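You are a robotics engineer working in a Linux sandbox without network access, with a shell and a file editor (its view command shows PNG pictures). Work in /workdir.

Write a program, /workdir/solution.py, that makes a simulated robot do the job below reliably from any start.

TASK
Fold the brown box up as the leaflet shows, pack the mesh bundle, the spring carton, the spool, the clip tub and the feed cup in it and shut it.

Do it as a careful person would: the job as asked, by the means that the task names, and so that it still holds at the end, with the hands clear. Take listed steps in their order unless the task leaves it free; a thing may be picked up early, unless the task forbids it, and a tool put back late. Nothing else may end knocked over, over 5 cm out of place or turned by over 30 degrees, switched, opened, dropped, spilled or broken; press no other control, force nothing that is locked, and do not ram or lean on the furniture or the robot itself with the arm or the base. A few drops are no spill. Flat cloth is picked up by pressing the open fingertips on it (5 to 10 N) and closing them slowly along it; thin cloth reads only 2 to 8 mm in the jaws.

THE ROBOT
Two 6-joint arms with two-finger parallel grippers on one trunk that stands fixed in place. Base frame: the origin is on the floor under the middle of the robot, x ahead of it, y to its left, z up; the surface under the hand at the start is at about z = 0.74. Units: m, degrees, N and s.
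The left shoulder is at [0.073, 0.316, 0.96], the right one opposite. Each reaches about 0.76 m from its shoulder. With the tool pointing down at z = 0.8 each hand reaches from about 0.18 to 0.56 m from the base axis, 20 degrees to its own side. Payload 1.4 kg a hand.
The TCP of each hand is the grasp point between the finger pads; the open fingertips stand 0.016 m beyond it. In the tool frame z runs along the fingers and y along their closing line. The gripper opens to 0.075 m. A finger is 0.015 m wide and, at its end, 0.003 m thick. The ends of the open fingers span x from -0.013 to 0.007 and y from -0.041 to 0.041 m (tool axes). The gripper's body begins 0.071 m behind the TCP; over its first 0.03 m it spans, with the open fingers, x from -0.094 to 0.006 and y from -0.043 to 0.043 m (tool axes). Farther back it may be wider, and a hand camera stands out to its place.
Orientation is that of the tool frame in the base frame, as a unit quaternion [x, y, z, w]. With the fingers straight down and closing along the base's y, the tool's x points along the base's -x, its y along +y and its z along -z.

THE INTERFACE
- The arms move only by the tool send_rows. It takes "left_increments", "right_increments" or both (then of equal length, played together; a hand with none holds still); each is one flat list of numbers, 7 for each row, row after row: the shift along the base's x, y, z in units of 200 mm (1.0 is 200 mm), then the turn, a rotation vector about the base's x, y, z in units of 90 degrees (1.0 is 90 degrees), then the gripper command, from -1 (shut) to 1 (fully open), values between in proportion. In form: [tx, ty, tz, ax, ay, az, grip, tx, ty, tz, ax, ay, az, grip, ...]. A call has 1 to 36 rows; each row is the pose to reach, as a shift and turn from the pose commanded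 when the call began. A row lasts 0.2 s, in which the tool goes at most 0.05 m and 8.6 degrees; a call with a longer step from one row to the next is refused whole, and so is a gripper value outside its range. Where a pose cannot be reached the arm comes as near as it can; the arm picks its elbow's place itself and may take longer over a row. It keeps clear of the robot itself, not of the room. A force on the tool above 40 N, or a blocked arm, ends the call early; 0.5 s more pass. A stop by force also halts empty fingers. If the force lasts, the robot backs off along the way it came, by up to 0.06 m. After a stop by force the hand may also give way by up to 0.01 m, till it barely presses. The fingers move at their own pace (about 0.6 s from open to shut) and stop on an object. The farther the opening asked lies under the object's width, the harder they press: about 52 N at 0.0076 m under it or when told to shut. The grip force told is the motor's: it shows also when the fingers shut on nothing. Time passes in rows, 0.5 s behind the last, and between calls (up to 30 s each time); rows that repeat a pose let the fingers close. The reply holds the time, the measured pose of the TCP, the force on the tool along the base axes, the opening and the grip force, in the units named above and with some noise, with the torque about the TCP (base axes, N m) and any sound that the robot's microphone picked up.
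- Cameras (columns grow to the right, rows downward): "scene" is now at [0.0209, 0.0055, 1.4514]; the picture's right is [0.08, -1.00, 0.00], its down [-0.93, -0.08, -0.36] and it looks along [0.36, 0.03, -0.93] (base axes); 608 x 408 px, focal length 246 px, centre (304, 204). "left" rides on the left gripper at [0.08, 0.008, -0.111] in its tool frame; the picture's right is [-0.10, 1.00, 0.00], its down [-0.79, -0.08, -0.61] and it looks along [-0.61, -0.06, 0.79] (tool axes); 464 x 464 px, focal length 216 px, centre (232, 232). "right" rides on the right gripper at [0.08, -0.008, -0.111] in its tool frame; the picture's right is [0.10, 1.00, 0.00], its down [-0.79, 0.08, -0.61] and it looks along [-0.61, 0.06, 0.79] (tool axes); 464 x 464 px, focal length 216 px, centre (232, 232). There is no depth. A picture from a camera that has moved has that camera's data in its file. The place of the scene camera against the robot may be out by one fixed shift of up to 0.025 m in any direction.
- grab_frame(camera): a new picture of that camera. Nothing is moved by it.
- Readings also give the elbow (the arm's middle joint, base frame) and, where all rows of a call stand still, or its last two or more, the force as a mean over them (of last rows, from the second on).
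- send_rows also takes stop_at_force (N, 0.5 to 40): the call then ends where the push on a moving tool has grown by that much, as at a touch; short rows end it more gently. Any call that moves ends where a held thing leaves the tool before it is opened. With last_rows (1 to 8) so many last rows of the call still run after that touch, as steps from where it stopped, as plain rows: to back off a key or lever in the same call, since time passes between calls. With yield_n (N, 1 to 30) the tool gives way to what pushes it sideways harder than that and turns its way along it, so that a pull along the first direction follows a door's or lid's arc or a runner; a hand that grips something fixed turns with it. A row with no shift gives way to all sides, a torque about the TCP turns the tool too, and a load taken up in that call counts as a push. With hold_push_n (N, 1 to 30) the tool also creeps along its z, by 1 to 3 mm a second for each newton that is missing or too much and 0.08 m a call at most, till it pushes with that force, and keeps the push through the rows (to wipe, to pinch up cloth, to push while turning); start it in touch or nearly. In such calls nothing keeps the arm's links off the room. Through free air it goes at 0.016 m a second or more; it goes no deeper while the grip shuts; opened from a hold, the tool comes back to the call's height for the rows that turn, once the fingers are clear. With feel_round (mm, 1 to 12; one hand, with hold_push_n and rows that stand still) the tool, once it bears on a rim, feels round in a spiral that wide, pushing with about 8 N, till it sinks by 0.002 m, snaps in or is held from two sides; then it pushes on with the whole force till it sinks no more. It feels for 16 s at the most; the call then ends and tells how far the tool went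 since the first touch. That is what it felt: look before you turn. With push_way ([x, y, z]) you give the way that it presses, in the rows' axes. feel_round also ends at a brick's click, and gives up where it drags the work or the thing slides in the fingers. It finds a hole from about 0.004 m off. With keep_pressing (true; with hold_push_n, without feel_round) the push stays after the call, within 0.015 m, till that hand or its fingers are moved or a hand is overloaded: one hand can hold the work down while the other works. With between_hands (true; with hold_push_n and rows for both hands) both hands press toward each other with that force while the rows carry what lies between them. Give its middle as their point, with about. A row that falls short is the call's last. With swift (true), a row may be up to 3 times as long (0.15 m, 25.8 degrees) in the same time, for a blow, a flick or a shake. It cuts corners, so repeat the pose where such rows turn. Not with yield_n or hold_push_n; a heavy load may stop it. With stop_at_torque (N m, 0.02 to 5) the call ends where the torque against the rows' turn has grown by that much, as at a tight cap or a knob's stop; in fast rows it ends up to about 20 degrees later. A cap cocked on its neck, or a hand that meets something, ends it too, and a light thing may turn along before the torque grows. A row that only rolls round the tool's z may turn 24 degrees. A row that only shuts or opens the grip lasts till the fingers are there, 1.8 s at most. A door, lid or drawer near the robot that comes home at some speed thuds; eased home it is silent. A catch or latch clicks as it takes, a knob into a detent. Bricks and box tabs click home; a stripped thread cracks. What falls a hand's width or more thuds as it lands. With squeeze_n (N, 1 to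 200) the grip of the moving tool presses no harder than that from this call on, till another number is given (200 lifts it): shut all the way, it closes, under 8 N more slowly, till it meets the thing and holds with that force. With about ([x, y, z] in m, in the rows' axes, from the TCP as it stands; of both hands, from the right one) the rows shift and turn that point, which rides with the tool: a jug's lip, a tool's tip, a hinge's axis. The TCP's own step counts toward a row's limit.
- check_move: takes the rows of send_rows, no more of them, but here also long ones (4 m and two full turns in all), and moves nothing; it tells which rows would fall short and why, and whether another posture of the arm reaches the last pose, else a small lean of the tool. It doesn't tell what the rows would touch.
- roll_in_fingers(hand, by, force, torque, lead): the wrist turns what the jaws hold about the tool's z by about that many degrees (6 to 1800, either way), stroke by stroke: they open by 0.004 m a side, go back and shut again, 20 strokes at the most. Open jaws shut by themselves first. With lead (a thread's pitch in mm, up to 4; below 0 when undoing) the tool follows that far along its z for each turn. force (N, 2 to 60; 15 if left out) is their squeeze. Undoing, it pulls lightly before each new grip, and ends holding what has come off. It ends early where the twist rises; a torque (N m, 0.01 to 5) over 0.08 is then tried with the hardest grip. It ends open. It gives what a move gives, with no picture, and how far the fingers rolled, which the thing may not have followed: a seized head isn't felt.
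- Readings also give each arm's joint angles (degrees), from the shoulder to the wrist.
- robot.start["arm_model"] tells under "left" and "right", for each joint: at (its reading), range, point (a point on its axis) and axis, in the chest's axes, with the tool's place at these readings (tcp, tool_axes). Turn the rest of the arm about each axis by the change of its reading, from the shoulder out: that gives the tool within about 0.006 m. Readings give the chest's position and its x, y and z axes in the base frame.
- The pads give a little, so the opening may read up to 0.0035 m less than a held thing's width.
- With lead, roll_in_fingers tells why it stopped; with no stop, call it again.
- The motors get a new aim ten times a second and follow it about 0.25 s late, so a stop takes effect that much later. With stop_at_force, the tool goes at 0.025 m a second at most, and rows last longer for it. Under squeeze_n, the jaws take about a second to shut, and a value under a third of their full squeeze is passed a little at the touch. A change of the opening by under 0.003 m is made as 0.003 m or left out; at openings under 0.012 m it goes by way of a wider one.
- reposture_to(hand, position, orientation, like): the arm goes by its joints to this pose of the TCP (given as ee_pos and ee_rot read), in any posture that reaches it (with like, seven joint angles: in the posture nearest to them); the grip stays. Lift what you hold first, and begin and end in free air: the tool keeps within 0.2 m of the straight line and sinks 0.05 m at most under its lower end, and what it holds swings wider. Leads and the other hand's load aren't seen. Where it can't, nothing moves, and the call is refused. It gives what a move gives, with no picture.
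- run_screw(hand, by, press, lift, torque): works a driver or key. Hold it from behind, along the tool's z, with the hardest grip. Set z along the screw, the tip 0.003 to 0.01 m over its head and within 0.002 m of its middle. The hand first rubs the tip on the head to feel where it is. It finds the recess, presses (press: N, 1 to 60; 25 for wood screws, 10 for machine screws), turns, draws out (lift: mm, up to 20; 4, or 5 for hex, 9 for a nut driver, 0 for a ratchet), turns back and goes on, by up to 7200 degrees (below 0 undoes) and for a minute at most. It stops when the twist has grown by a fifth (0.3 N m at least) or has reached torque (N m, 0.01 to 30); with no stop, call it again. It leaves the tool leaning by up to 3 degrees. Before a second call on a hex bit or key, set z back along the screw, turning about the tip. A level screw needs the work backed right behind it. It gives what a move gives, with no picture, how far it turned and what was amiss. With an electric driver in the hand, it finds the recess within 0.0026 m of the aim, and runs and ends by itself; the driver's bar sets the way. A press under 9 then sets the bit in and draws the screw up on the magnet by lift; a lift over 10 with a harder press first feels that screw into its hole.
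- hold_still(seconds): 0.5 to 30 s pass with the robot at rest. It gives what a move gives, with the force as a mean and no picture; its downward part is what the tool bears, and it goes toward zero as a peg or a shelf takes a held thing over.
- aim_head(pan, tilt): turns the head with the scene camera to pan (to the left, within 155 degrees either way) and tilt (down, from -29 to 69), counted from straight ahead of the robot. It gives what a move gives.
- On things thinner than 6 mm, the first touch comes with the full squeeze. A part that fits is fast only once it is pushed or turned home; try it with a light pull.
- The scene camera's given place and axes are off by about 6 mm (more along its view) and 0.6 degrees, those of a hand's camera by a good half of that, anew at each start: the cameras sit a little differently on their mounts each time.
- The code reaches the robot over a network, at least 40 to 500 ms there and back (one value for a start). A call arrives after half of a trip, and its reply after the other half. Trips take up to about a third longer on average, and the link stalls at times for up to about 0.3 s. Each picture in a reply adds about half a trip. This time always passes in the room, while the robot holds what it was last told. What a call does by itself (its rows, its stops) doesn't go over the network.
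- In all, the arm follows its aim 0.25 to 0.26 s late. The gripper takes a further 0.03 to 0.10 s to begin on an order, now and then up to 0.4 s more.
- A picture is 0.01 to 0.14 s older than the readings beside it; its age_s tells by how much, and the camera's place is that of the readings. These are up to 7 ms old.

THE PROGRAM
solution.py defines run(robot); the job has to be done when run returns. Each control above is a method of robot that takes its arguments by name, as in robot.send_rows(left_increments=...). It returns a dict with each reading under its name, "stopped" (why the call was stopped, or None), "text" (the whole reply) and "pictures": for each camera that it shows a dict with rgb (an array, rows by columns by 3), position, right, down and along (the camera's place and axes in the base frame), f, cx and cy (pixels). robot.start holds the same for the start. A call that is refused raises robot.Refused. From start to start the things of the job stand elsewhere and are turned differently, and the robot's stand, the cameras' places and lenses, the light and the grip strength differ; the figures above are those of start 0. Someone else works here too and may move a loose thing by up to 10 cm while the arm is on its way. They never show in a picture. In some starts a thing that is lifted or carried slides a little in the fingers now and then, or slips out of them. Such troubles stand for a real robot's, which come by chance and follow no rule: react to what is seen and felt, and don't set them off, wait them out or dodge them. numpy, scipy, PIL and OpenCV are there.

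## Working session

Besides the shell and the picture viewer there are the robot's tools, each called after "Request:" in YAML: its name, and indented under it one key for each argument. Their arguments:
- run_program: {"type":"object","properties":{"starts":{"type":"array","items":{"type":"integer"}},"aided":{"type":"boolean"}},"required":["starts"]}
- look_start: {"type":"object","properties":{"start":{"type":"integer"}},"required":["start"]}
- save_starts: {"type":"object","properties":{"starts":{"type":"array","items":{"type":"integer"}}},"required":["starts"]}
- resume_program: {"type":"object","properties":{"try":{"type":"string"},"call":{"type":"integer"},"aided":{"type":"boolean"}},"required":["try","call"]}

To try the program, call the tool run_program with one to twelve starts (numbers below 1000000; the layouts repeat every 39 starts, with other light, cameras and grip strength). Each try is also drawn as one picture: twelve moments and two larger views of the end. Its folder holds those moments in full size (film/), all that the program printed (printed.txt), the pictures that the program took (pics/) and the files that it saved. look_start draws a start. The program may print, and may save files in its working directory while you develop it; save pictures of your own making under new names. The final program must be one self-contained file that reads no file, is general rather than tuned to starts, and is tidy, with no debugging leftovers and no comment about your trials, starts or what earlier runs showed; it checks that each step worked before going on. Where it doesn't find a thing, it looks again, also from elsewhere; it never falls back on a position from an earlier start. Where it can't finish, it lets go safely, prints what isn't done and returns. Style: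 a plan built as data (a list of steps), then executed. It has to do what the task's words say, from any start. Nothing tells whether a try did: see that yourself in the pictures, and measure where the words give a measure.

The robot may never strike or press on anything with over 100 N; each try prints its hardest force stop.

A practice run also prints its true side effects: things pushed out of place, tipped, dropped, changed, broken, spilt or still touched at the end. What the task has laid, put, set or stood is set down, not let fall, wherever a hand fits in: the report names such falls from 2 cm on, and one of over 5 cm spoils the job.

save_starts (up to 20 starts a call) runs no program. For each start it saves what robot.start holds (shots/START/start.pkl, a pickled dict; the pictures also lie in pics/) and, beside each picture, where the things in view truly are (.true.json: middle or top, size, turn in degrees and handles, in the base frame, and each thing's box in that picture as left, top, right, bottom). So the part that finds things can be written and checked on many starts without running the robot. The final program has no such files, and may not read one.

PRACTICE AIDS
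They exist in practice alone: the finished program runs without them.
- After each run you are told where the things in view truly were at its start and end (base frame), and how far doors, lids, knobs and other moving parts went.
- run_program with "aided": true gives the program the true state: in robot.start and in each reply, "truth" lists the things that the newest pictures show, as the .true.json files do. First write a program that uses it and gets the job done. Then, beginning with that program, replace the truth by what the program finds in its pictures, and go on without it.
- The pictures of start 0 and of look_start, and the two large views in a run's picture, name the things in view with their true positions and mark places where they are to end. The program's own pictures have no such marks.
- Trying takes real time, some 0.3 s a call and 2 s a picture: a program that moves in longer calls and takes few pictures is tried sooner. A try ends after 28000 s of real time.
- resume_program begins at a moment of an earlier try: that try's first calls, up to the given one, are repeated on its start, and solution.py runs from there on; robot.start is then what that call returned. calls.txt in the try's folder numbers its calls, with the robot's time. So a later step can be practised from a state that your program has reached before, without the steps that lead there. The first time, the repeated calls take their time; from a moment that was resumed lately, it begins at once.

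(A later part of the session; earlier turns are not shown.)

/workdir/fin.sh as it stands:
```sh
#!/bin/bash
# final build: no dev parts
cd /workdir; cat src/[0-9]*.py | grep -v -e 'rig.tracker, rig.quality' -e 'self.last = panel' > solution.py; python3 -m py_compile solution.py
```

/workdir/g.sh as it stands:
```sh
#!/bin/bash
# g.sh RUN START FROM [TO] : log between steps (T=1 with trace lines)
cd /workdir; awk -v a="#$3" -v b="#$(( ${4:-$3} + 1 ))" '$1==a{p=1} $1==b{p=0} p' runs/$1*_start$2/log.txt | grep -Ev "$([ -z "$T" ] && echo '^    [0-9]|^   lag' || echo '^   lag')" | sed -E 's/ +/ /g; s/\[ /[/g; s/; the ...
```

```bash
cd /workdir; cat src/60_lid.py; cat src/45_ears.py
```

```text
LID_LOOSE = (('back wall', 0, 92), ('lid', 0, 95))
HORN = 0.007        # opening of the jaws that guide the flap


class Lid(End):
    def __init__(self, rig):
        super().__init__(rig, 1, ('back wall', 'lid', 'lid flap'))
        rig.worked.add('lid')

    def lift(self):
        """Pinch the flap and lift the lid by it, far enough to start the back wall's crease."""
        rig, h = self.rig, self.hand

        def at(rise):
            lid = min(0.4 * rise, 11)
            return self.tool(apply(self.frames(rise - lid, lid, rig.angle('lid flap'))[2], [0, 0.305, CARD / 2]),
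                             rise + rig.angle('lid flap') - 90 - min(3, 0.1 * rise))
        self.pinch(lambda: at(rig.angle('back wall') + rig.angle('lid')), 0.03)
        path = [at(rise) for rise in np.linspace(rig.angle('back wall') + rig.angle('lid'), 44, 9)]
        path = [T for T in path if rig.arm[h].room([T]) > 0]
        rig.go(h, *path[1:], push=[1.5 * -T[:3, 2] for T in path[1:]], step=0.015, rest=2, loose=True)
        rig.go(h, *path[-2:2:-1], step=0.015, rest=0, loose=True)
        rig.go(h, path[3], grip=0.03, rest=3, loose=True)
        withdraw(rig, h, 0.05)

    def behind(self, wall, lid, along, lean):
        """The shut fingers on the lid's outer face, so far from its crease."""
        return self.tool(apply(self.frames(wall, lid, 90)[1], [0, 0.1297 + along, -0.003]), lean)

    def push_up(self):
        """Get under the lid's end. Tells the way on from there till the back wall stands, and the lid's fold by then."""
        rig, first, lid = self.rig, self.rig.angle('back wall') - 5, self.rig.angle('lid')
        last = np.clip(4 + 1.5 * lid, 4, 58)
        path = [self.behind(wall, np.interp(wall, [first, 90], [lid, last]), 0.14, np.interp(wall + lid, [10, 28], [-60, -50]))
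                for wall in np.linspace(first, 90, 10)]
        path = [shifted(T, max(0, TABLE + 0.0035 - apply(T, TIP)[2]) * Z) for T in path]
        rig.travel(self.hand, shifted(path[0], 0.06 * self.out), headroom(rig), 0.0)
        rig.go(self.hand, path[0], step=0.012)
        return path[1:], last

    def stand(self):
        path = self.push_up()[0] + [self.behind(90, 10, 0.14, -48)]
        self.rig.go(self.hand, *path, step=0.02, rest=2)
        self.rig.go(self.hand, *path[-2:0:-1], shifted(path[1], 0.05 * self.out), step=0.02)

    def over(self, lid):
        """The pose that holds the lid at this fold."""
        return self.behind(90, lid, np.interp(lid, [0, 45, 72], [0.14, 0.135, 0.115]), np.interp(lid, [0, 76], [-50, -40]))

    def fold_held(self):
        """The lid's fold, by where the fingers on it are."""
        _, y, z = apply(inv(self.rig.box()) @ self.rig.tool(self.hand), TIP) - [0, 0.0867, 0.049]
        return np.degrees(np.arctan2(-y, z))

    def pin(self):
        """Hold the box down by the top of its front wall, with the outer finger of the other hand; the inner one
        stands just inside the wall. Tells the point of touch."""
        rig, other, R = self.rig, OTHER[self.hand], leaning(self.rig, -1, 38)
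        inward = (HORN / 2 + 0.003) * rot(self.axis, 38) @ self.out

        def at(height):
            return tool_at(apply(rig.box(), [0, -0.0855, height]) + inward, R)
        rig.travel(other, at(0.073), 0.1, HORN)
        observe(rig, other)
        rig.go(other, at(0.052), step=0.012)
        rig.settle(other)
        rig.go(other, *[at(0.0445)] * 2, push=[np.zeros(3), -16 * Z], step=0.004, loose=True)
        touch = apply(rig.tool(other), TIP) - inward
        if touch[2] < TABLE + 0.033:
            raise Failed('the finger missed the front wall')
        return touch

    def tuck(self, touch):
        """Stand the pinning hand up, so that its inner finger bends the flap in, and lower the lid along it.
        Tells whether the flap went into the box."""
        rig, h, other = self.rig, self.hand, OTHER[self.hand]
        pinned = rig.tool(other)
        for rise, lid, force in ((14, 63, 1.5), (24, 67, 2), (24, 73, 3), (21, 77, 4.5), (16, 80, 6), (10, 83, 6), (0, 83, 3)):
            T = about(touch, self.axis, -rise) @ pinned
            pushes = {h: -force * Z, other: wrench_at(T, touch, -13 * Z)}
            rig.follow({h: [self.over(lid)], other: [T]}, pushes=pushes, step=0.005, loose=True)
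        return self.fold_held() > 80

    def bring_over(self):
        """Swing the lid over and tuck its flap in."""
        rig, h = self.rig, self.hand
        touch = self.pin()
        path, lid = self.push_up()
        path += [self.over(fold) for fold in np.linspace(lid, 62, 2 + int((62 - lid) / 7))[1:]]
        rig.force_along(h, path, 0.0, TIP, most=4)
        rig.expect({'back wall': 50, 'lid': 50})
        if not self.tuck(touch):
            rig.go(h, self.over(50), self.over(25), self.behind(55, 30, 0.15, -50))
            raise Failed('the flap has not gone in')
        withdraw(rig, OTHER[h], 0.04)

    def press(self):
        rig, h = self.rig, self.hand
        for force in (4, 10):
            rig.go(h, self.over(90), push=-force * Z, step=0.005)
        rig.go(h, rig.goal[h], shifted(rig.goal[h], 0.02 * Z), step=0.006)
        rig.go(h, shifted(rig.goal[h], 0.06 * Z))


def raise_back(rig):
    """Crease the back wall and leave it and the lid half raised."""
    lid = Lid(rig)
    hold_base(rig, -0.03, 25, 18)
    for act in (Lid.lift, Lid.lift, Lid.stand):
        if rig.angle('back wall') + 0.8 * rig.angle('lid') < (25 if act is Lid.stand else 4):
            act(lid)
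            rig.expect({'back wall': 38 if act is Lid.stand else 10})
            park(rig, lid.hand)
            observe(rig, 'scene', ('back wall', 0, 60))
    withdraw(rig, OTHER[lid.hand])
    if rig.angle('back wall') < 25:
        raise Failed('the back wall stays down')


def shut_lid(rig):
    lid = Lid(rig)
    park(rig, *HANDS)
    if rig.angle('back wall') + rig.angle('lid') < 168:
        lid.bring_over()
    else:
        rig.travel(lid.hand, lid.over(68), 0.13, 0.0)
    lid.press()
    park(rig, *HANDS)
    rig.expect({'back wall': 90, 'lid': 91})
    observe(rig, 'scene', *LID_LOOSE)
    if rig.angle('back wall') < 80 or rig.angle('back wall') + rig.angle('lid') < 174:
        raise Failed('the lid is not down')


def sweep_ear(rig, h, name, target, height):
    """Sweep an ear inward with the shut fingers."""
    panel = PANELS[name]
    sense = -np.sign(panel.crease[0] * panel.out[1])

    def arc(lean, yaw):
        box = rig.box()
        hinge, out = apply(box, [np.sign(panel.crease[0]) * 0.0925, panel.crease[1], height]), box[:3, :3] @ panel.out
        rays = [rot(Z, -sense * fold) @ out for fold in np.linspace(rig.angle(name) - 34, target - 7, 12)]
        R = rot(np.cross(hinge - rig.arm[h].points[0], Z), lean)
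        return [tool_at(hinge + 0.036 * ray, R @ rot(ray, -12 * sense * (lean == 0)) @ rot(Z, yaw) @ axes(-Z, -out)) for ray in rays]
    way = max([(lean, yaw) for lean in (0, 12, 22) for yaw in (0, 25, -25, 50, -50, 75, -75)], key=lambda way: rig.ease(h, arc(*way)))
    rig.travel(h, shifted(arc(*way)[0], (0.06 - height) * Z), 0.085, 0.0)
    observe(rig, h, (name, -10, 110))
    path = arc(*way)
    rig.go(h, shifted(path[0], (0.06 - height) * Z), path[0])
    rig.force_along(h, path[1:] + path[-1:], 0.0, TIP, most=5)
    rig.go(h, *path[-2:-7:-2], shifted(path[-6], (0.075 - height) * Z))
    rig.go(h, rig.goal[h], grip=0.075, rest=2)
    rig.expect({name: 80})
    observe(rig, h, (name, -10, 110))


def fold_ears(rig, end, rest, target, height):
    """Hold the lid down and turn both ears at one end of the box inward."""
    h, names = hand_for(rig, -1), [side + ' ' + end + ' ear' for side in HANDS]
    pin_lid(rig)
    for name in names:
        for more in (0, 6, 10):
            if rig.angle(name) < rest:
                sweep_ear(rig, h, name, target + more, height)
    withdraw(rig, OTHER[h])
    if min(map(rig.angle, names)) < rest - 3:
        raise Failed('the %s ears spring back' % end)
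```

```bash
cd /workdir; T=1 ./g.sh 139 80 31 31 | cut -c1-120; T=1 ./g.sh 139 87 29 29 | cut -c1-120
```

```text
#31 pack the feed cup @829 t1567
 830 l [96.7 -414.4 317.7] [96.5 -339.5 317.4] g 74.9 0 0 F [-2 1 2]
 831 r [-156.3 343.8 67.5] [-136.9 416 67.5] g 74.8 0 0 F [9 -2 0]
 832 r feed c q2.35 [500 -391] e[29 8]
 833 r [-168.6 348.3 7.1] [-150.9 413.7 7.3] g 67.8 0 0 F [0 0 1]
 834 r [-163.9 361.7 3.6] [-153.5 399.9 3.8] g 39.6 10 0 F [1 0 1]
 835 r [60.9 -50 62.9] [61.1 -10.4 63.1] g 39.6 11 0 F [0 0 1]
 836 r 162 0.9 (338 -8 180) e[15 7 1.5]
 837 r [61.7 -50.4 54.1] [62 -10.8 54.4] g 39.6 10 0 F [0 0 0]
 838 r [63 -49.2 50.3] [63.1 -9.7 50.9] g 39.6 10 -1 F [2 3 0]
 839 r [62 -51.4 52.1] [62 -11.8 52.4] g 39.6 10 0 F [1 1 -1]
 840 r [61 -52.9 53.5] [61.1 -13.3 53.6] g 39.6 10 0 F [0 1 -2]
 841 r [63.2 -51 8.7] [63.2 -11.4 8.9] g 39.6 10 0 F [-2 0 5]
 842 r [63.6 -50.8 8.6] [63.3 -11.2 8.8] g 39.6 10 0 F [-3 -3 0]
 843 r [65.1 -54.5 6.8] [64.8 -4 7.1] g 50.5 0 0 F [-3 -2 -1]
 844 r [64.2 -69.1 81 ] [63.4 5.5 81 ] g 74.6 0 0 F [1 -1 -2]
 845 r feed c q1.84 [274 23] e[13 5]
 PRINT pack the feed cup: the feed cup is not in its place
 846 r [102.7 319.6 314.8] [103 394.2 315.3] g 74.6 0 0 F [-3 -1 2]
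 847 s 460 0.9 (339 -7 180) e[15 7 1.4] BW=26/28 L=0/-1 RLW=83/88
 848 r [65.6 -66.3 73.7] [65.5 8.3 74 ] g 74.6 0 0 F [-2 -1 1]
 849 r feed c q1.33 [275 22] e[14 4]
 850 r [65.1 -56.5 7.9] [65.1 -2.9 8.1] g 53.6 0 0 F [2 2 2]
 851 r [65.5 -48.8 6.2] [65.5 -9.6 6.3] g 39.2 14 0 F [0 -1 3]
 852 r [59.9 -54.5 61.9] [59.9 -15.3 62 ] g 39.2 15 0 F [0 0 2]
 853 r 158 0.89 (339 -8 180) e[15 7 1.4]
 854 r [60.7 -52.7 52.7] [60.5 -13.5 52.9] g 39.2 15 0 F [1 -1 1]
 855 r [60.7 -51.1 52.9] [60.6 -11.9 53.2] g 39.2 15 -1 F [-1 -1 -1]
 856 r [60 -51.8 53.5] [59.9 -12.6 53.8] g 39.2 15 0 F [1 0 -1]
 857 r [60.8 -50.4 5.8] [60.7 -11.2 6 ] g 39.2 14 0 F [1 1 5]
 858 r [60.9 -50.3 5.7] [60.8 -11.1 5.9] g 39.2 15 0 F [0 -1 1]
 859 r [61.6 -55.5 4.1] [61.5 -4.3 4.3] g 51.2 0 0 F [-1 -1 1]
 860 r [60.8 -67.8 78.5] [60.4 7.2 79 ] g 75.0 0 0 F [1 1 -1]
 861 r feed c q2.09 [279 23] e[12 5]
#29 pack the spool @872 t1759
 873 r [92.6 357.4 316.4] [91.8 432.1 316.9] g 74.7 0 0 F [-2 -1 2]
 874 l [55.4 -419.3 71.4] [17.1 -355.1 71.2] g 74.7 0 0 F [-1 -1 2]
 875 l spool q1.23 [304 425] e[-27 21]
 876 l [66.2 -427.8 5.4] [27.8 -363.7 5.2] g 74.7 0 0 F [-1 0 1]
 877 l [64.3 -428.8 5.6] [26 -364.7 5.4] g 74.7 0 0 F [2 1 0]
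 878 l [56.4 -418.5 5.2] [31.1 -376 5.1] g 49.4 10 0 F [2 -1 2]
 879 l [-49.6 -57 60.6] [-49.6 -7.6 60.4] g 49.4 10 0 F [-3 1 0]
 880 l 92 0.88 (339 28 179) e[-4 20 2.6]
 881 l [-49.7 -57.6 53.1] [-49.8 -8.2 52.8] g 49.4 10 0 F [-2 0 1]
 882 l [-50.3 -57.3 53.1] [-50.4 -7.9 52.9] g 49.4 10 0 F [-1 0 -2]
 883 l [-53 -55.9 55.7] [-53.1 -6.5 55.6] g 49.4 10 0 F [-4 3 -2]
 884 l [-50.5 -57.7 54 ] [-50.6 -8.3 53.8] g 49.4 10 0 F [-1 0 -2]
 885 l [-49.2 -58.4 9.9] [-49.3 -9 9.6] g 49.4 10 0 F [5 -2 5]
 886 l [-47.9 -58.9 10.2] [-48 -9.5 9.8] g 49.4 10 0 F [-3 2 -1]
 887 l [-46.4 -64.6 9.3] [-46.5 -5.2 8.9] g 59.4 0 0 F [-1 1 0]
 888 l [-48.2 -71.1 82.7] [-48.4 3.9 82.3] g 75.0 0 0 F [-1 2 -2]
 889 l spool q1.24 [387 60] e[-6 21]
 PRINT pack the spool: the spool is not in its place
 890 l [104.3 -373.3 315.6] [103.9 -298.3 315.7] g 75.0 0 0 F [-1 0 2]
 891 s 494 0.96 (340 28 179) e[-3 20 3.0] BW=21/29 L=7/-1 RLW=86/91
 892 l [-43.4 -70.8 74.8] [-43.1 4.2 75 ] g 75.0 0 0 F [3 -2 0]
 893 l spool q1.24 [387 60] e[-6 21]
 894 l [-42.6 -64.2 9.5] [-42.6 -2.2 9.3] g 62.0 0 0 F [0 0 2]
 895 l [-42.4 -58.6 8.1] [-42.4 -9.3 7.7] g 49.3 13 0 F [1 0 2]
 896 l [-47.6 -56.5 60.7] [-47.5 -7.2 60 ] g 49.3 13 1 F [-1 0 0]
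 897 l 91 0.87 (338 27 179) e[-6 19 3.0] LBE=96/92
 898 l [-49 -58.2 52.6] [-48.8 -8.9 51.9] g 49.3 13 1 F [-1 0 0]
 899 l [-47 -59.1 51.4] [-47.1 -9.8 50.5] g 49.3 13 1 F [-3 3 -2]
 900 l [-46.6 -59.5 52.1] [-46.5 -10.2 51.2] g 49.3 13 1 F [1 -1 -3]
 901 l [-49.5 -56.5 54.2] [-49.5 -7.2 53.9] g 49.3 13 0 F [-4 2 -2]
 902 l [-47.2 -57.7 7.8] [-47.1 -8.4 7.3] g 49.3 12 1 F [0 0 5]
 903 l [-46.4 -57.4 7.9] [-46.3 -8.1 7.4] g 49.3 13 0 F [-1 0 1]
 904 l [-44.7 -63.4 7 ] [-44.6 -4.1 6.4] g 59.3 0 1 F [0 0 1]
 905 l [-45.9 -70.6 81 ] [-45.5 4.4 80.2] g 75.0 0 1 F [1 0 -2]
 906 l spool q1.24 [388 58] e[-7 21]
```

```bash
cd /workdir; cat src/50_front.py; grep -E '^#' runs/139_start91/log.txt | tr '\n' ';' | cut -c1-1500
```

```text
LOCKED = {'front wall': 89.4, 'wall top': 79.5, 'inner wall': 99.5,
          'left side': 88.7, 'right side': 88.7, 'left front ear': 90, 'right front ear': 90}
SPRUNG = {'front wall': 45, 'wall top': 28, 'inner wall': 72}


class End:
    """The hand that works on the chain of three panels at the box's front or back, with its camera toward the robot."""

    def __init__(self, rig, y, names):
        self.rig, self.hand, self.y, self.names = rig, hand_for(rig, y), y, names

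    @property
    def out(self):
        return self.y * self.rig.box()[:3, 1]

    @property
    def axis(self):
        return self.y * self.rig.box()[:3, 0]

    @property
    def upright(self):
        return leaning(self.rig, self.y, 0)

    def frames(self, *angles):
        """The three panels' frames at these folds."""
        folds, index = self.rig.state[FOLDS].copy(), [NAMES.index(name) for name in self.names]
        folds[np.subtract(index, 1)] = np.radians(angles)
        return self.rig.box() @ panel_frames(folds)[index]

    def tool(self, tip, lean, aside=0.0):
        """The hand leaning inward, with the middle between its fingertips so far outward from a point."""
        R = rot(self.axis, lean)
        return tool_at(tip + aside * R @ self.out, R @ self.upright)

    def pinch(self, where, opening, *loose, dip=0):
        """Look, then go over a panel's free edge to the pose that where tells, and shut the jaws.
        The way in is flatter than the fingers by dip degrees."""
        rig, h = self.rig, self.hand
        rig.travel(h, shifted(where(), -0.045 * where()[:3, 2]), 0.1, 0.06)
        observe(rig, h, *loose)
        T = where()
        outside = shifted(T, -0.04 * rot(self.axis, -dip) @ T[:3, 2])
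        rig.go(h, outside, grip=opening, step=0.012)
        rig.go(h, T, step=0.012)
        rig.settle(h, 0.002, 2)
        rig.go(h, T, grip=0.0, rest=4)

    def play(self, steps):
        for T, opening, push in steps:
            self.rig.go(self.hand, T, grip=opening, push=push, step=0.01, loose=True)


class Front(End):
    def __init__(self, rig):
        super().__init__(rig, -1, ('front wall', 'wall top', 'inner wall'))

    def crease(self):
        """Pinch the inner wall, press its crease on the table and turn it far over."""
        rig, h = self.rig, self.hand

        def step(fold):
            frame, aside = self.frames(0, rig.angle('wall top'), fold - rig.angle('wall top'))[2], 0.027 * self.upright[:, 0]
            T = self.tool(apply(frame, [0, -0.156, CARD / 2]) + aside, fold - 90)
            push = wrench_at(T, apply(frame, PANELS['inner wall'].crease) + aside, -18 * Z)
            return T, 0.0, push + np.r_[0, 0, 0, 0.17 * self.axis * (fold > 43)]

        def first():
            return max(42, rig.angle('wall top') + rig.angle('inner wall'))
        self.pinch(lambda: step(first())[0], 0.028, ('inner wall', 0, 90), dip=min(42, 1.7 * (first() - rig.angle('inner wall'))))
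        steps = [step(fold) for fold in np.linspace(first(), 132, 9)]
        self.play(steps + [(step(98)[0], 0.0, np.zeros(6)), (step(87)[0], 0.03, np.zeros(6))])
        rig.go(h, shifted(rig.goal[h], 0.06 * Z), shifted(rig.goal[h], 0.065 * Z), grip=[0.03, 0.075], rest=2)
        observe(rig, h, ('inner wall', 0, 100))

    def lift(self):
        """Pinch the inner wall and lift the front wall by it."""
        rig, h = self.rig, self.hand

        def step(wall):
            top, rise = rig.angle('wall top'), rig.angle('wall top') + rig.angle('inner wall') - 90
            lean = np.interp(wall, [0, 46], [rise, min(16, rise + 46)])
            frames = self.frames(wall, top, lean + 90 - wall - top)
            T = self.tool(apply(frames[2], [0, -0.156, CARD / 2]), lean)
            return T, 0.0, wrench_at(T, apply(frames[2], PANELS['inner wall'].crease), 4.5 * frames[0][:3, 2] * (wall > 0))
        self.pinch(lambda: step(rig.angle('front wall'))[0], 0.03)
        steps = [step(wall) for wall in np.linspace(rig.angle('front wall'), 46, 6)]
        self.play(steps + [(step(28)[0], 0.0, np.zeros(6)), (step(28)[0], 0.045, np.zeros(6))])
        rig.go(h, shifted(rig.goal[h], 0.05 * Z), shifted(rig.goal[h], 0.06 * Z), grip=[0.045, 0.075], rest=2)
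        observe(rig, h, ('front wall', 0, 50))

    def roll(self):
        """Push the front wall up with one finger, and roll the inner wall over it with the other."""
        rig, h = self.rig, self.hand
        line, steps, aside = self.upright.T @ self.out, [], 0.05 * self.upright[:, 0]
        for wall in np.r_[np.arange(rig.angle('front wall') - 4, 86, 7), 89]:
            outer = apply(self.frames(wall, 0, 0)[0], [0, np.interp(wall, [30, 80], [-0.1235, -0.117]), -0.002]) + aside
            steps.append((self.tool(outer, np.interp(wall, [35, 80], [-48, -62]), -0.0375), 0.075))
        steps += [(self.tool(outer, -62, -w / 2), w) for w in (0.068, 0.061, 0.054, 0.047)]
        for inner in np.arange(54, 178, 8):
            top = 1.8 * max(0, inner - 135)
            tip = apply(self.frames(89, top, inner - top)[2], [0, -0.165, -0.001]) + aside
            lean = min(-2, -np.degrees(np.arctan2((tip - outer)[2], (outer - tip) @ self.out)))
            opening = (outer - tip) @ self.out / np.cos(np.radians(lean))
            steps.append((self.tool(tip, lean, opening / 2), opening))
        path, grips = zip(*steps)
        rig.travel(h, shifted(path[0], 0.04 * self.out + 0.012 * Z), 0.12, 0.075)
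        rig.go(h, path[0], step=0.01)
        rig.force_along(h, path[1:], grips[1:], [TIP + w / 2 * line for w in grips[1:]])
        for opening in (0.009, 0.006, 0.003):
            rig.go(h, rig.goal[h], grip=opening, rest=3, loose=True)

    def astride(self, height, opening, pitch):
        """The hand over the standing front wall, with its outer finger on the wall's face."""
        T = self.tool(apply(self.rig.box(), [0, -0.0885, height]) + 0.05 * self.upright[:, 0], 0, -opening / 2)
        return about(apply(T, TIP), T[:3, 1], pitch) @ T

    def seat(self):
        """Clamp the doubled wall low down, ease the grip, and press the wall's top with the edge of the gripper's body
        till the tabs click. The creases give slowly, so the last presses are held for some seconds."""
        rig, h = self.rig, self.hand

        def clamp(*openings):
            for opening in openings:
                rig.go(h, rig.goal[h], grip=opening, push=-3 * Z, step=0.005, rest=4, loose=True)
        now = apply(rig.tool(h), TIP)[2] - TABLE
        for opening, height, pitch in ((0.013, 0.028, 3), (0.016, 0.02, 6), (0.019, 0.012, 9), (0.019, 0.012, 12)):
            rig.go(h, self.astride(min(now, height), opening, pitch), grip=opening, push=-3 * Z, step=0.005, loose=True)
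        rig.go(h, self.astride(0.012, 0.01, 12), grip=0.012, push=-3 * Z, step=0.005, loose=True)
        clamp(0.005, 0.013, 0.0085)
        now = apply(rig.tool(h), TIP)[2] - TABLE
        touch = np.degrees(np.arccos((0.0485 - now) / 0.129)) - 48
        for pitch, force in [(-7, 3), (-3, 3), (0, 4)] + [(1, force) for force in (10, 16, 22, 25, 27, 28, 28, 28, 29, 29, 30, 31, 31)]:
            if rig.clicks >= 2:
                break
            for opening in (0.0085, 0.009):
                if rig.reply[h + '_grasp_force'] > 28:
                    clamp(0.013, opening)
            T = self.astride(now, 0.01, touch + pitch)
            push = wrench_at(T, apply(T, [-0.094, 0, -0.071]), -force * Z)
            with contextlib.suppress(Failed):
                rig.go(h, T, push=push, step=0.01, rest=30 if force > 27 else 2, loose=True)
        T = self.astride(now, 0.01, 15)
        rig.go(h, T, step=0.01, loose=True)
        rig.go(h, T, shifted(T, 0.06 * Z), grip=0.03, step=0.015, rest=0, loose=True)

    def stands(self):
        """Look from above whether the wall stands doubled or has sprung back."""
        rig, h, shares = self.rig, self.hand, []
        rig.travel(h, self.astride(0.082, 0.01, 15), 0.08, 0.075)
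        shot = rig.look(h)
        rig.doubt(BOX, [0.004, 0.004, 0.02])
        for angles, loose in ((LOCKED, ()), (SPRUNG, [('front wall', 10, 70)])):
            rig.expect(angles)
            shares.append(track(rig, shot, loose, rig.state[BOX])[1])
        if shares[0] > shares[1]:
            rig.expect(LOCKED)
        else:
            rig.clicks = 0
        observe(rig, h, ('front wall', 10, 92))
        return rig.angle('front wall') > 72


def crease_inner_wall(rig):
    pin_lid(rig)
    Front(rig).crease()
    withdraw(rig, hand_for(rig, 1))
    if rig.angle('inner wall') < 58:
        raise Failed('the inner wall springs back')


def raise_front(rig):
    hold_base(rig, 0.04, 33, 23)
    for _ in range(3):
        if rig.angle('front wall') < 14:
            Front(rig).lift()
    if rig.angle('front wall') < 14:
        raise Failed('the front wall stays flat')


def lock_front(rig):
    """The tabs must click; a wall that stands without is pressed once more."""
    front, again = Front(rig), not rig.push[hand_for(rig, 1)].any()
    if again:
        hold_base(rig, 0.04, 33, 23)
    standing = again and front.stands()
    if standing:
        rig.go(front.hand, *[shifted(front.astride(z, 0.03, 0), 0.01 * front.out) for z in (0.065, 0.03)], grip=0.03, step=0.012)
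    else:
        front.roll()
    front.seat()
    locked = front.stands() and (standing or rig.clicks >= 2)
    withdraw(rig, OTHER[front.hand])
    if not locked:
        raise Failed('the tabs have not caught')
    rig.fix(LOCKED)
#0 find the blank @0 t0;#1 calibrate the left hand @3 t3;#2 calibrate the right hand @17 t36;#3 survey the table @31 t71;#4 get the mesh bundle out of the way @33 t71;#5 get the spring carton out of the way @33 t71;#6 get the spool out of the way @33 t71;#7 get the clip tub out of the way @33 t71;#8 get the feed cup out of the way @45 t97;#9 square the blank @59 t129;#10 start the inner wall's crease @113 t248;#11 fold the far side up @140 t319;#12 fold the near side up @250 t565;#13 square the blank @361 t801;#14 turn the front ears in @361 t801;#15 crease the inner wall @403 t871;#16 straighten the far side @427 t920;#17 straighten the near side @438 t947;#18 raise the front wall @448 t968;#19 roll the inner wall over and lock its tabs @468 t1011;#20 square the box @633 t1349;#21 turn the back ears in @633 t1349;#22 fold the far lid wing @675 t1417;#23 fold the near lid wing @744 t1582;#24 fold the lid flap @866 t1879;#25 raise the back wall @938 t2050;#26 bring the box between the hands @961 t2114;#27 pack the mesh bundle @991 t2176;#28 pack the spring carton @1006 t2209;#29 pack the spool @1022 t2248;#30 pack the clip tub @1038 t2284;#31 pack the feed cup @1055 t2318;#32 shut the lid @1071 t2356;#end @1114 t2436 pics 119;
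```

```bash
cd /workdir; cat src/40_fold.py; ./g.sh 139 91 11 12 | cut -c1-110; ./g.sh 139 91 19 19 | cut -c1-130; ./g.sh 139 91 23 23 | cut -c1-110
```

```text
# ---------------------------------------------------------------- folding

GRIP = 4700         # newtons a metre of asked opening
NAIL = 0.0025       # thickness of a fingertip


def outer_face(fold, radius):
    """A point on the underside of a folded panel, outward and upward from the top of its crease."""
    return radius * polar(fold) + CARD / 2 * (polar(fold - 90) - [0, 1])


class Straddle:
    """One hand astride a crease that lies on the table: its inner finger holds the blank down
    while its outer finger works the panel."""

    def __init__(self, rig, name, along=0.0):
        self.rig, self.name, self.panel, self.along, self.drift = rig, name, PANELS[name], along, 0.0
        self.length, choices = self.panel.length, []
        for self.hand in HANDS:
            for self.way in (1, -1):
                self.aim_at(0.02)
                path = [self.pose(lean, 0.045) for lean in (0, 20, 40)]
                choices.append((rig.arm[self.hand].room(path), self.hand, self.way))
        _, self.hand, self.way = max(choices)

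    def aim_at(self, inside):
        """Choose the inner fingertip's place, so far inside the crease."""
        box = self.rig.box()
        self.out, self.axis = box[:3, :3] @ self.panel.out, box[:3, :3] @ self.panel.axis
        self.anchor = apply(box, self.panel.crease) - (inside + self.drift) * self.out + self.along * self.way * self.axis
        self.upright = axes(-Z, self.way * self.axis) @ rot(Y, -4)

    def pose(self, lean, opening, height=0.0):
        """The hand leaning inward, with its inner fingertip over the anchor."""
        R = rot(self.axis, lean) @ self.upright
        return pose(self.anchor + height * Z + self.reach(lean, opening / 2) - R @ TIP, R)

    def reach(self, lean, distance):
        return distance * rot(self.axis, lean) @ self.out

    def press(self, lean, opening, force, moment=0.0):
        return np.r_[-force * Z, np.cross(self.reach(lean, opening / 2), force * Z) + moment * self.axis]

    def hover(self):
        """Go over the crease and look how far the panel is folded."""
        self.aim_at(0.02)
        self.rig.travel(self.hand, self.pose(0, 0.06, 0.07), 0.085, 0.075)
        observe(self.rig, self.hand, *[(self.name, 0, 100)] * (self.name in self.rig.worked))
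        self.rig.worked.add(self.name)
        return self.rig.angle(self.name)

    def land(self, inside, opening, within):
        """Set one fingertip on the blank and one on the table. Tells the lean that this takes."""
        rig, h, lean = self.rig, self.hand, -np.degrees(CARD / opening)
        for again in range(3):
            if again:
                rig.go(h, shifted(rig.goal[h], 0.01 * Z))
            self.aim_at(inside)
            height = max(0.008, apply(rig.goal[h], TIP)[2] - TABLE)
            rig.go(h, self.pose(lean, opening, height), self.pose(lean, opening, 0.008), grip=opening)
            rig.settle(h)
            rig.go(h, *[self.pose(lean, opening)] * 2, push=[np.zeros(3), -18 * Z], step=0.004)
            tip = apply(rig.tool(h), TIP) - self.reach(lean, opening / 2)
            miss = (tip - self.anchor) @ self.out - self.drift
            self.anchor, self.upright = tip, rot(self.axis, -lean) @ rig.tool(h)[:3, :3]
            self.drift += 0.8 * miss
            if abs(miss) < within:
                break
        return lean

    def most_lean(self, least):
        return max([least] + [lean for lean in (32, 36, 40) if self.rig.arm[self.hand].room([self.pose(lean, self.length)]) > 8])

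    def play(self, steps):
        """Go through (lean, opening, squeeze, moment, force) steps with the inner finger pressed down.
        If the arm is stopped, the stroke ends there."""
        with contextlib.suppress(Failed):
            self.rig.go(self.hand, *[self.pose(*s[:2]) for s in steps], grip=[s[1] - s[2] for s in steps],
                        push=[self.press(s[0], s[1], s[4], s[3]) for s in steps], step=0.02, rest=2, loose=True, squeeze_n=200)

    def let_go(self, lean, opening):
        """Open the jaws and stand the hand up with the blank still held; then take the load off."""
        rig, h = self.rig, self.hand
        steps = [(lean, width) for width in np.linspace(rig.width(h), opening, 4)[1:]] + [(lean / 2, opening), (0, opening)]
        self.play([(*step, 0, 0, 15) for step in steps])
        rig.go(h, rig.goal[h], shifted(rig.goal[h], 0.012 * Z), rest=0)

    def rock(self, angle, inside):
        """With the inner finger so far inside the crease, squeeze the panel's edge and lean the hand over,
        so that the edge rides up on the outer finger."""
        rig, h, flat = self.rig, self.hand, angle < 5
        edge = outer_face(angle, self.length)[0]
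        first = self.land(0.007, edge + 0.017, 0.003) - 0.6 * flat
        self.anchor, span = self.anchor + (0.007 - inside) * self.out, inside + edge
        rig.go(h, self.pose(first, span), push=self.press(first, span, 7), rest=0)
        rig.go(h, self.pose(first, span), push=self.press(first, span, 7), grip=span - 0.001, rest=4, loose=True)
        self.anchor = apply(rig.tool(h), TIP) - self.reach(first, rig.width(h) / 2)
        force = 27 if flat else 25
        rig.go(h, self.pose(first, span), push=self.press(first, span, force + 1), rest=0, loose=True)
        rig.go(h, self.pose(first, span), push=rig.push[h], grip=span - 0.014, squeeze_n=23 if flat else 19, rest=5, loose=True)
        span, most = rig.width(h), self.most_lean(28)
        asked = span - rig.reply[h + '_grasp_force'] / GRIP
        leans = np.linspace(first, most, 20)
        self.play([(lean, opening, opening - asked, 0.15 * (lean > first), force - 0.13 * lean)
                   for lean, opening in zip(leans, span - 0.003 * (leans / 40) ** 2)])
        self.let_go(most, edge + 0.017)

    def wind(self, angle, target):
        """Close the jaws on a raised panel, so that it slides up, and bear down on it with the outer finger."""
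        length, radius = self.length, 0.77 * self.length
        lean = self.land(min(0.068 - outer_face(angle, length)[0], 0.054), 0.075, 0.004)
        self.rig.go(self.hand, self.pose(lean, 0.075), push=self.press(lean, 0.075, 20), rest=0)
        heel = np.array([(apply(self.rig.box(), self.panel.crease) - self.anchor) @ self.out + NAIL, 0])
        steps, most = [], min(self.most_lean(34), bearing(outer_face(125, radius) + heel))
        for fold in np.r_[np.arange(angle + 6, min(target, 125), 6), np.arange(125, target + 1, 4)]:
            tip = outer_face(fold, radius) + heel
            lean = np.interp(fold, [max(62, angle), 115], [0, most]) if fold < 125 else min(most, bearing(tip))
            if fold - lean < 90:
                opening = (outer_face(fold, length) + heel) @ polar(lean)
            else:
                opening = tip @ polar(fold - 90) / (polar(lean) @ polar(fold - 90))
            steps.append((lean, opening - NAIL, np.interp(fold, [125, 145], [0.001, 0.002]),
                          np.interp(fold, [115, 128, 145], [0.1, 0, -0.35]), np.interp(fold, [60, 80, 120, 140], [24, 20, 20, 27])))
        self.play(steps)
        self.let_go(min(25, lean), 0.075)


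def fold_panel(rig, name, rest, over):
    """Fold a panel over, to so many degrees, until it stands at rest degrees by itself."""
    slide_box(rig, work_place)
    grip = Straddle(rig, named(rig, name))
    park(rig, OTHER[grip.hand])
    angle, before, winds, winding = grip.hover(), -np.inf, 0, False
    for stroke in range(11):
        if angle >= rest - 1.5 * winds and (winds or rest < 70):
            return
        if stroke == 10:
            raise Failed('the %s stands at %d degrees' % (name, angle))
        stuck = angle < before + 2
        winding = angle > 45 or (not winding and angle > 22 if stuck else angle > 29)
        if winding:
            grip.wind(angle, over + 2 * winds)
            winds += angle > 58
        else:
            grip.rock(angle, 0.003)
        before, angle = angle, grip.hover()


def break_inner_crease(rig):
    """Start the fold between the front wall's top and the inner wall, while the hand has room for it."""
    grip = Straddle(rig, 'inner wall', 0.022)
    park(rig, OTHER[grip.hand])
    for _ in range(6):
        angle = grip.hover()
        if angle >= 19:
            return
        grip.rock(angle, 0.001)
    raise Failed('the inner wall stays flat')


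def straighten_side(rig, name):
    """Press a side up again that has sagged."""
    grip = Straddle(rig, named(rig, name))
    park(rig, OTHER[grip.hand])
    angle = grip.hover()
    for target in (98, 106):
        grip.wind(angle, target)
        angle = grip.hover()
        if angle > 70:
            break
    if angle < 58:
        raise Failed('the %s stands at %d degrees' % (name, angle))
#11 fold the far side up @140 t319
 142 l 118 0.94 (403 132 177) e[-0 -1 0.1]
 155 s 335 0.99 (397 126 177) e[-0 -2 0.1]
 157 l 138 0.93 (396 127 177) e[-1 -0 -0.0]
 ! 164 ['row 22 (left hand): the arm was blocked (hand on something outside)', [1, 0]] 
 170 l 133 0.92 (399 127 177) e[-0 -1 -0.0] LS=0/2
 184 l 122 0.9 (401 128 177) e[-1 -1 0.0] LS=14/16
 ! 194 ['row 22 (left hand): the arm was blocked (hand on something outside)', [2, 0]] 
 200 l 110 0.93 (400 127 177) e[-1 -1 -0.2] LS=27/28
 214 l 110 0.96 (402 127 176) e[-0 -1 -0.2] LS=50/48
 ! 220 ['row 23 (left hand): the arm was blocked (hand on something outside)', [1, 1]] 
 226 l 86 0.96 (390 127 177) e[1 -1 -0.2] LS=74/73
 237 l 105 0.97 (390 126 177) e[0 -2 -0.5] LS=78/78
 ! 244 ['row 18 (left hand): the arm was blocked (hand on something outside)', [1, 0]] 
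 250 l 103 0.96 (370 125 178) e[3 -1 -0.8] LS=82/80
#12 fold the near side up @250 t565
 252 l 115 0.94 (367 123 178) e[0 -3 -0.1]
 263 s 334 0.98 (387 121 178) e[0 -2 -0.0]
 265 l 123 0.9 (386 119 178) e[-1 -4 -0.0]
 279 l 118 0.89 (385 120 178) e[-2 -2 -0.3] RS=17/15
 299 l 112 0.9 (385 120 178) e[-2 -2 -0.2] RS=30/29
 ! 313 ['row 5 (left hand): 40 N ', [1, 1]] 
 319 l 109 0.9 (391 120 177) e[-1 -2 -0.2] RS=31/30
 333 l 105 0.94 (389 120 178) e[-2 -2 -0.2] RS=50/49
 344 l 104 0.91 (387 120 178) e[-1 -2 -0.2] RS=76/75
 361 l 105 0.95 (384 120 178) e[-2 -2 0.1] RS=83/81 RFE=0/-5 RBE=-0/-5
#19 the inner wall over and lock its tabs @468 t1011
 ! 513 ['row 4 (left hand): LEFT', [1, 4]] 
 ! 517 ['row 5 (left hand): LEFT', [0, 6]] 
 ! 521 ['row 3 (left hand): LEFT', [0, 7]] 
 ! 525 ['row 3 (left hand): LEFT', [1, 7]] 
 ! 527 ['row 6 (left hand): LEFT', [1, 6]] 
 549 l 182 0.89 (378 115 178) e[-8 -11 0.0] FW=32/52 WT=28/40 RS=92/81 RFE=91/82 RBE=-0/-6 LS=88/81
 PRINT the inner wall over and lock its tabs: the tabs have not caught
 555 s 409 0.98 (384 121 178) e[-1 -3 -0.1] WT=31/40 IW=74/71 RS=89/81 RFE=95/82
 560 l 187 0.88 (375 114 178) e[-10 -10 -0.0] FW=36/52 WT=27/40 RS=93/81 RFE=91/82 RBE=-0/-6 LS=89/80
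 ! 582 ['row 2 (left hand): LEFT', [2, 4]] 
 ! 586 ['row 2 (left hand): LEFT', [1, 6]] 
 ! 589 ['row 2 (left hand): LEFT', [1, 7]] 
 ! 594 ['row 2 (left hand): LEFT', [2, 6]] 
 ! 597 ['row 1 (left hand): LEFT', [1, 5]] 
 ! 600 ['row 1 (left hand): LEFT', [0, 4]] 
 ! 603 ['row 2 (left hand): LEFT', [1, 7]] 
 ! 617 ['row 3 (left hand): LEFT', [0, 7]] 
 ! 625 ['heard: click, click'] | None
 632 l 130 0.87 (385 120 178) e[-1 -4 -0.8] FW=85/90 RBE=-0/-6
#23 fold the near lid wing @744 t1582
 746 r 136 0.93 (389 119 179) e[-3 -3 -0.1]
 760 r 131 0.95 (388 119 179) e[-3 -3 -0.2] RLW=-2/0
 774 r 131 0.96 (387 119 179) e[-3 -2 -0.3] RLW=-1/0
 788 r 131 0.96 (387 118 178) e[-3 -2 0.1] RLW=0/0
 802 r 134 0.95 (386 118 177) e[-3 -2 -0.2] RLW=3/4 LBE=99/95
 816 r 137 0.91 (386 117 177) e[-3 -2 -0.0] RLW=4/4 LBE=99/95
 830 r 129 0.95 (384 116 176) e[-3 -2 -0.0] RLW=19/20 LBE=100/95
 844 r 138 0.92 (384 116 176) e[-4 -2 0.0] RLW=35/34 LBE=100/95
 855 r 132 0.77 (383 117 176) e[-2 -2 -0.2] RLW=91/88 LBE=99/95
 866 r 158 0.9 (381 117 176) e[-2 -2 -0.2] RLW=94/92 LBE=99/95
```

```bash
cd /workdir; ./fin.sh; wc solution.py; grep -c -i -e truth -e 'pickle' -e 'open(' solution.py; md5sum solution.py
```

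```text
  1977  12974 100543 solution.py
0
4893b0af2148fd58ae5b7400d0763dc8  solution.py
```

Request:
run_program:
  starts: [216,217,218,219,220,221,222,223,224,225,226,227]

```text
start 216: the program ran to its end; ended at 2543 s after 1162 calls; force stops 5, the hardest at 40 N; side effects: none; picture: runs/140_start216/film.png
truly, at the start (base frame, m): brown box middle [0.387, 0.024, 0.741], turned 147.0 degrees; mesh bundle middle [0.284, 0.366, 0.75], turned -89.0 degrees; brown box inside top [0.386, 0.022, 0.743], turned 147.0 degrees; spring carton middle [0.523, -0.423, 0.753], turned -180.0 degrees; spool middle [0.366, 0.384, 0.752], turned -15.0 degrees; clip tub middle [0.227, 0.247, 0.754], turned -105.0 degrees; feed cup middle [0.51, -0.256, 0.755], turned 46.0 degrees; brown box back wall middle [0.328, -0.067, 0.741], turned to -0.0 degrees (shut 90.0, open 0.0); brown box lid middle [0.271, -0.153, 0.741], turned to 0.0 degrees (shut 90.0, open 0.0); brown box left back ear middle [0.423, -0.128, 0.741], turned to 0.0 degrees (shut 90.0, open 0.0); brown box right back ear middle [0.233, -0.005, 0.741], turned to 0.0 degrees (shut 90.0, open 0.0); brown box left lid wing middle [0.357, -0.212, 0.741], turned to 0.0 degrees (shut 90.0, open 0.0); brown box right lid wing middle [0.183, -0.099, 0.741], turned to 0.0 degrees (shut 90.0, open 0.0); brown box right front ear middle [0.352, 0.178, 0.741], turned to -0.0 degrees (shut 90.0, open 0.0); brown box right side middle [0.292, 0.085, 0.741], turned to 0.0 degrees (shut 90.0, open 0.0); brown box left side middle [0.482, -0.038, 0.741], turned to 0.0 degrees (shut 90.0, open 0.0)
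truly, at the end (base frame, m): brown box middle [0.339, 0.004, 0.741], turned -175.0 degrees; mesh bundle middle [0.303, -0.037, 0.753], turned -174.0 degrees; brown box inside top [0.339, 0.002, 0.743], turned -175.0 degrees; spring carton middle [0.381, -0.034, 0.756], turned -176.0 degrees; spool middle [0.386, 0.044, 0.755], turned -24.0 degrees; clip tub middle [0.332, 0.039, 0.757], turned -87.0 degrees; feed cup middle [0.279, 0.032, 0.758], turned 20.0 degrees; brown box right back ear middle [0.279, -0.084, 0.763], turned to 91.3 degrees (shut 90.0, open 0.0); brown box wall top middle [0.332, 0.087, 0.785], turned to 76.4 degrees (shut 90.0, open 0.0); brown box back wall middle [0.346, -0.083, 0.763], turned to 88.3 degrees (shut 90.0, open 0.0); brown box front wall middle [0.332, 0.09, 0.763], turned to 89.5 degrees (shut 90.0, open 0.0); brown box inner wall middle [0.332, 0.083, 0.765], turned to 102.4 degrees (shut 90.0, open 0.0); brown box lid flap middle [0.333, 0.079, 0.761], turned to 85.9 degrees (shut 90.0, open 0.0); brown box left back ear middle [0.413, -0.073, 0.763], turned to 91.3 degrees (shut 90.0, open 0.0)
truly, parts that move: brown box back wall turns from 90 (shut) to 0 (open) degrees: -0 at the start, -0.4 to 90.7 on the way, 88.3 at the end; brown box lid turns from 90 (shut) to 0 (open) degrees: 0 at the start, -1.4 to 94.3 on the way, 94 at the end; brown box left back ear turns from 90 (shut) to 0 (open) degrees: 0 at the start, -18.7 to 172 on the way, 91.3 at the end; brown box right back ear turns from 90 (shut) to 0 (open) degrees: 0 at the start, -29.1 to 172 on the way, 91.3 at the end; brown box left lid wing turns from 90 (shut) to 0 (open) degrees: 0 at the start, 0 to 163.7 on the way, 89.1 at the end; brown box right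 lid wing turns from 90 (shut) to 0 (open) degrees: 0 at the start, 0 to 165.5 on the way, 89.1 at the end; brown box right front ear turns from 90 (shut) to 0 (open) degrees: -0 at the start, -29.2 to 154.7 on the way, 89.5 at the end; brown box right side turns from 90 (shut) to 0 (open) degrees: 0 at the start, 0 to 147.2 on the way, 89.5 at the end

start 217: the program ran to its end; ended at 2026 s after 921 calls; force stops 2, the hardest at 40 N; side effects: none; picture: runs/140_start217/film.png
truly, at the start (base frame, m): brown box middle [0.444, -0.019, 0.741], turned 178.0 degrees; mesh bundle middle [0.555, 0.34, 0.75], turned 2.0 degrees; brown box inside top [0.444, -0.02, 0.743], turned 178.0 degrees; spring carton middle [0.335, -0.445, 0.753], turned 58.0 degrees; spool middle [0.441, 0.271, 0.752], turned -1.0 degrees; clip tub middle [0.305, 0.249, 0.754], turned 100.0 degrees; feed cup middle [0.58, -0.356, 0.755], turned -37.0 degrees; brown box right front ear middle [0.334, 0.095, 0.741], turned to -0.0 degrees (shut 90.0, open 0.0); brown box right side middle [0.331, -0.016, 0.741], turned to 0.0 degrees (shut 90.0, open 0.0); brown box wall top middle [0.448, 0.115, 0.741], turned to -0.0 degrees (shut 90.0, open 0.0); brown box front wall middle [0.447, 0.09, 0.741], turned to -0.0 degrees (shut 90.0, open 0.0); brown box inner wall middle [0.448, 0.139, 0.741], turned to 0.0 degrees (shut 90.0, open 0.0); brown box right back ear middle [0.328, -0.123, 0.741], turned to 0.0 degrees (shut 90.0, open 0.0); brown box right lid wing middle [0.335, -0.23, 0.741], turned to 0.0 degrees (shut 90.0, open 0.0); brown box back wall middle [0.441, -0.127, 0.741], turned to -0.0 degrees (shut 90.0, open 0.0); brown box lid middle [0.439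, -0.23, 0.741], turned to 0.0 degrees (shut 90.0, open 0.0)
truly, at the end (base frame, m): brown box middle [0.337, -0.023, 0.741], turned -175.0 degrees; mesh bundle middle [0.304, -0.065, 0.753], turned 5.0 degrees; brown box inside top [0.337, -0.025, 0.743], turned -175.0 degrees; spring carton middle [0.385, -0.058, 0.756], turned 5.0 degrees; spool middle [0.387, 0.013, 0.755], turned -12.0 degrees; clip tub middle [0.33, 0.009, 0.757], turned 104.0 degrees; feed cup middle [0.277, 0.002, 0.758], turned 86.0 degrees; brown box right back ear middle [0.278, -0.112, 0.763], turned to 92.3 degrees (shut 90.0, open 0.0); brown box back wall middle [0.345, -0.11, 0.763], turned to 89.1 degrees (shut 90.0, open 0.0); brown box left back ear middle [0.412, -0.099, 0.763], turned to 92.3 degrees (shut 90.0, open 0.0); brown box wall top middle [0.329, 0.06, 0.785], turned to 77.4 degrees (shut 90.0, open 0.0); brown box right lid wing middle [0.251, -0.035, 0.765], turned to 90.5 degrees (shut 90.0, open 0.0); brown box right front ear middle [0.265, 0.054, 0.763], turned to 89.6 degrees (shut 90.0, open 0.0); brown box lid middle [0.338, -0.029, 0.781], turned to 93.2 degrees (shut 90.0, open 0.0); brown box right side middle [0.246, -0.032, 0.763], turned to 89.5 degrees (shut 90.0, open 0.0); brown box front wall middle [0.329, 0.063, 0.763], turned to 89.5 degrees (shut 90.0, open 0.0)
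truly, parts that move: brown box right front ear turns from 90 (shut) to 0 (open) degrees: -0 at the start, -26.2 to 156.8 on the way, 89.6 at the end; brown box right side turns from 90 (shut) to 0 (open) degrees: 0 at the start, 0 to 145.8 on the way, 89.5 at the end; brown box wall top turns from 90 (shut) to 0 (open) degrees: -0 at the start, -1.3 to 80 on the way, 77.4 at the end; brown box front wall turns from 90 (shut) to 0 (open) degrees: -0 at the start, -0.6 to 91.2 on the way, 89.5 at the end; brown box inner wall turns from 90 (shut) to 0 (open) degrees: 0 at the start, 0 to 130.8 on the way, 101.4 at the end; brown box right back ear turns from 90 (shut) to 0 (open) degrees: 0 at the start, -26.1 to 172 on the way, 92.3 at the end; brown box right lid wing turns from 90 (shut) to 0 (open) degrees: 0 at the start, 0 to 165.7 on the way, 90.5 at the end; brown box back wall turns from 90 (shut) to 0 (open) degrees: -0 at the start, -0.6 to 89.1 on the way, 89.1 at the end
get the mesh bundle out of the way: the mesh bundle is not in the fingers
fold the near side up: stopped in row 1 (left hand): the force on the tool passed its limit at 40 N (the readings are from after the stop); the commanded pose is now the measured one

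start 218: the program ran to its end; ended at 2057 s after 926 calls; force stops 3, the hardest at 40 N; side effects: none; picture: runs/140_start218/film.png
truly, at the start (base frame, m): brown box middle [0.519, 0.169, 0.741], turned -177.0 degrees; mesh bundle middle [0.486, 0.501, 0.75], turned -88.0 degrees; brown box inside top [0.519, 0.167, 0.743], turned -177.0 degrees; spring carton middle [0.403, -0.191, 0.753], turned -159.0 degrees; spool middle [0.618, 0.39, 0.752], turned 23.0 degrees; clip tub middle [0.344, 0.263, 0.754], turned 84.0 degrees; feed cup middle [0.493, -0.365, 0.755], turned 34.0 degrees; brown box right front ear middle [0.401, 0.274, 0.741], turned to -0.0 degrees (shut 90.0, open 0.0); brown box right side middle [0.406, 0.164, 0.741], turned to 0.0 degrees (shut 90.0, open 0.0); brown box right lid wing middle [0.425, -0.05, 0.741], turned to 0.0 degrees (shut 90.0, open 0.0); brown box right back ear middle [0.411, 0.056, 0.741], turned to 0.0 degrees (shut 90.0, open 0.0); brown box front wall middle [0.514, 0.277, 0.741], turned to -0.0 degrees (shut 90.0, open 0.0); brown box wall top middle [0.513, 0.302, 0.741], turned to -0.0 degrees (shut 90.0, open 0.0); brown box inner wall middle [0.512, 0.326, 0.741], turned to 0.0 degrees (shut 90.0, open 0.0); brown box lid middle [0.529, -0.042, 0.741], turned to 0.0 degrees (shut 90.0, open 0.0); brown box back wall middle [0.524, 0.061, 0.741], turned to -0.0 degrees (shut 90.0, open 0.0)
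truly, at the end (base frame, m): brown box middle [0.386, 0.019, 0.741], turned 180.0 degrees; mesh bundle middle [0.343, -0.018, 0.753], turned 180.0 degrees; brown box inside top [0.386, 0.017, 0.743], turned 180.0 degrees; spring carton middle [0.425, -0.02, 0.756], turned 179.0 degrees; spool middle [0.437, 0.054, 0.755], turned -8.0 degrees; clip tub middle [0.38, 0.053, 0.757], turned 67.0 degrees; feed cup middle [0.327, 0.05, 0.758], turned 50.0 degrees; brown box right front ear middle [0.322, 0.103, 0.763], turned to 89.6 degrees (shut 90.0, open 0.0); brown box wall top middle [0.386, 0.102, 0.785], turned to 77.2 degrees (shut 90.0, open 0.0); brown box front wall middle [0.386, 0.106, 0.763], turned to 89.5 degrees (shut 90.0, open 0.0); brown box inner wall middle [0.386, 0.099, 0.765], turned to 101.6 degrees (shut 90.0, open 0.0); brown box right back ear middle [0.319, -0.064, 0.763], turned to 90.8 degrees (shut 90.0, open 0.0); brown box lid flap middle [0.386, 0.094, 0.761], turned to 85.5 degrees (shut 90.0, open 0.0); brown box back wall middle [0.386, -0.068, 0.763], turned to 88.0 degrees (shut 90.0, open 0.0)
truly, parts that move: brown box right front ear turns from 90 (shut) to 0 (open) degrees: -0 at the start, -20 to 156.8 on the way, 89.6 at the end; brown box right side turns from 90 (shut) to 0 (open) degrees: 0 at the start, 0 to 143.5 on the way, 89.5 at the end; brown box right lid wing turns from 90 (shut) to 0 (open) degrees: 0 at the start, 0 to 166.2 on the way, 87.5 at the end; brown box right back ear turns from 90 (shut) to 0 (open) degrees: 0 at the start, -19.9 to 172 on the way, 90.8 at the end; brown box front wall turns from 90 (shut) to 0 (open) degrees: -0 at the start, -0.6 to 91.3 on the way, 89.5 at the end; brown box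 wall top turns from 90 (shut) to 0 (open) degrees: -0 at the start, -1.4 to 79.8 on the way, 77.2 at the end; brown box inner wall turns from 90 (shut) to 0 (open) degrees: 0 at the start, 0 to 130.3 on the way, 101.6 at the end; brown box lid turns from 90 (shut) to 0 (open) degrees: 0 at the start, -1.2 to 94.4 on the way, 94.3 at the end

start 219: the program ran to its end; ended at 1777 s after 872 calls; force stops 0; side effects: none; picture: runs/140_start219/film.png
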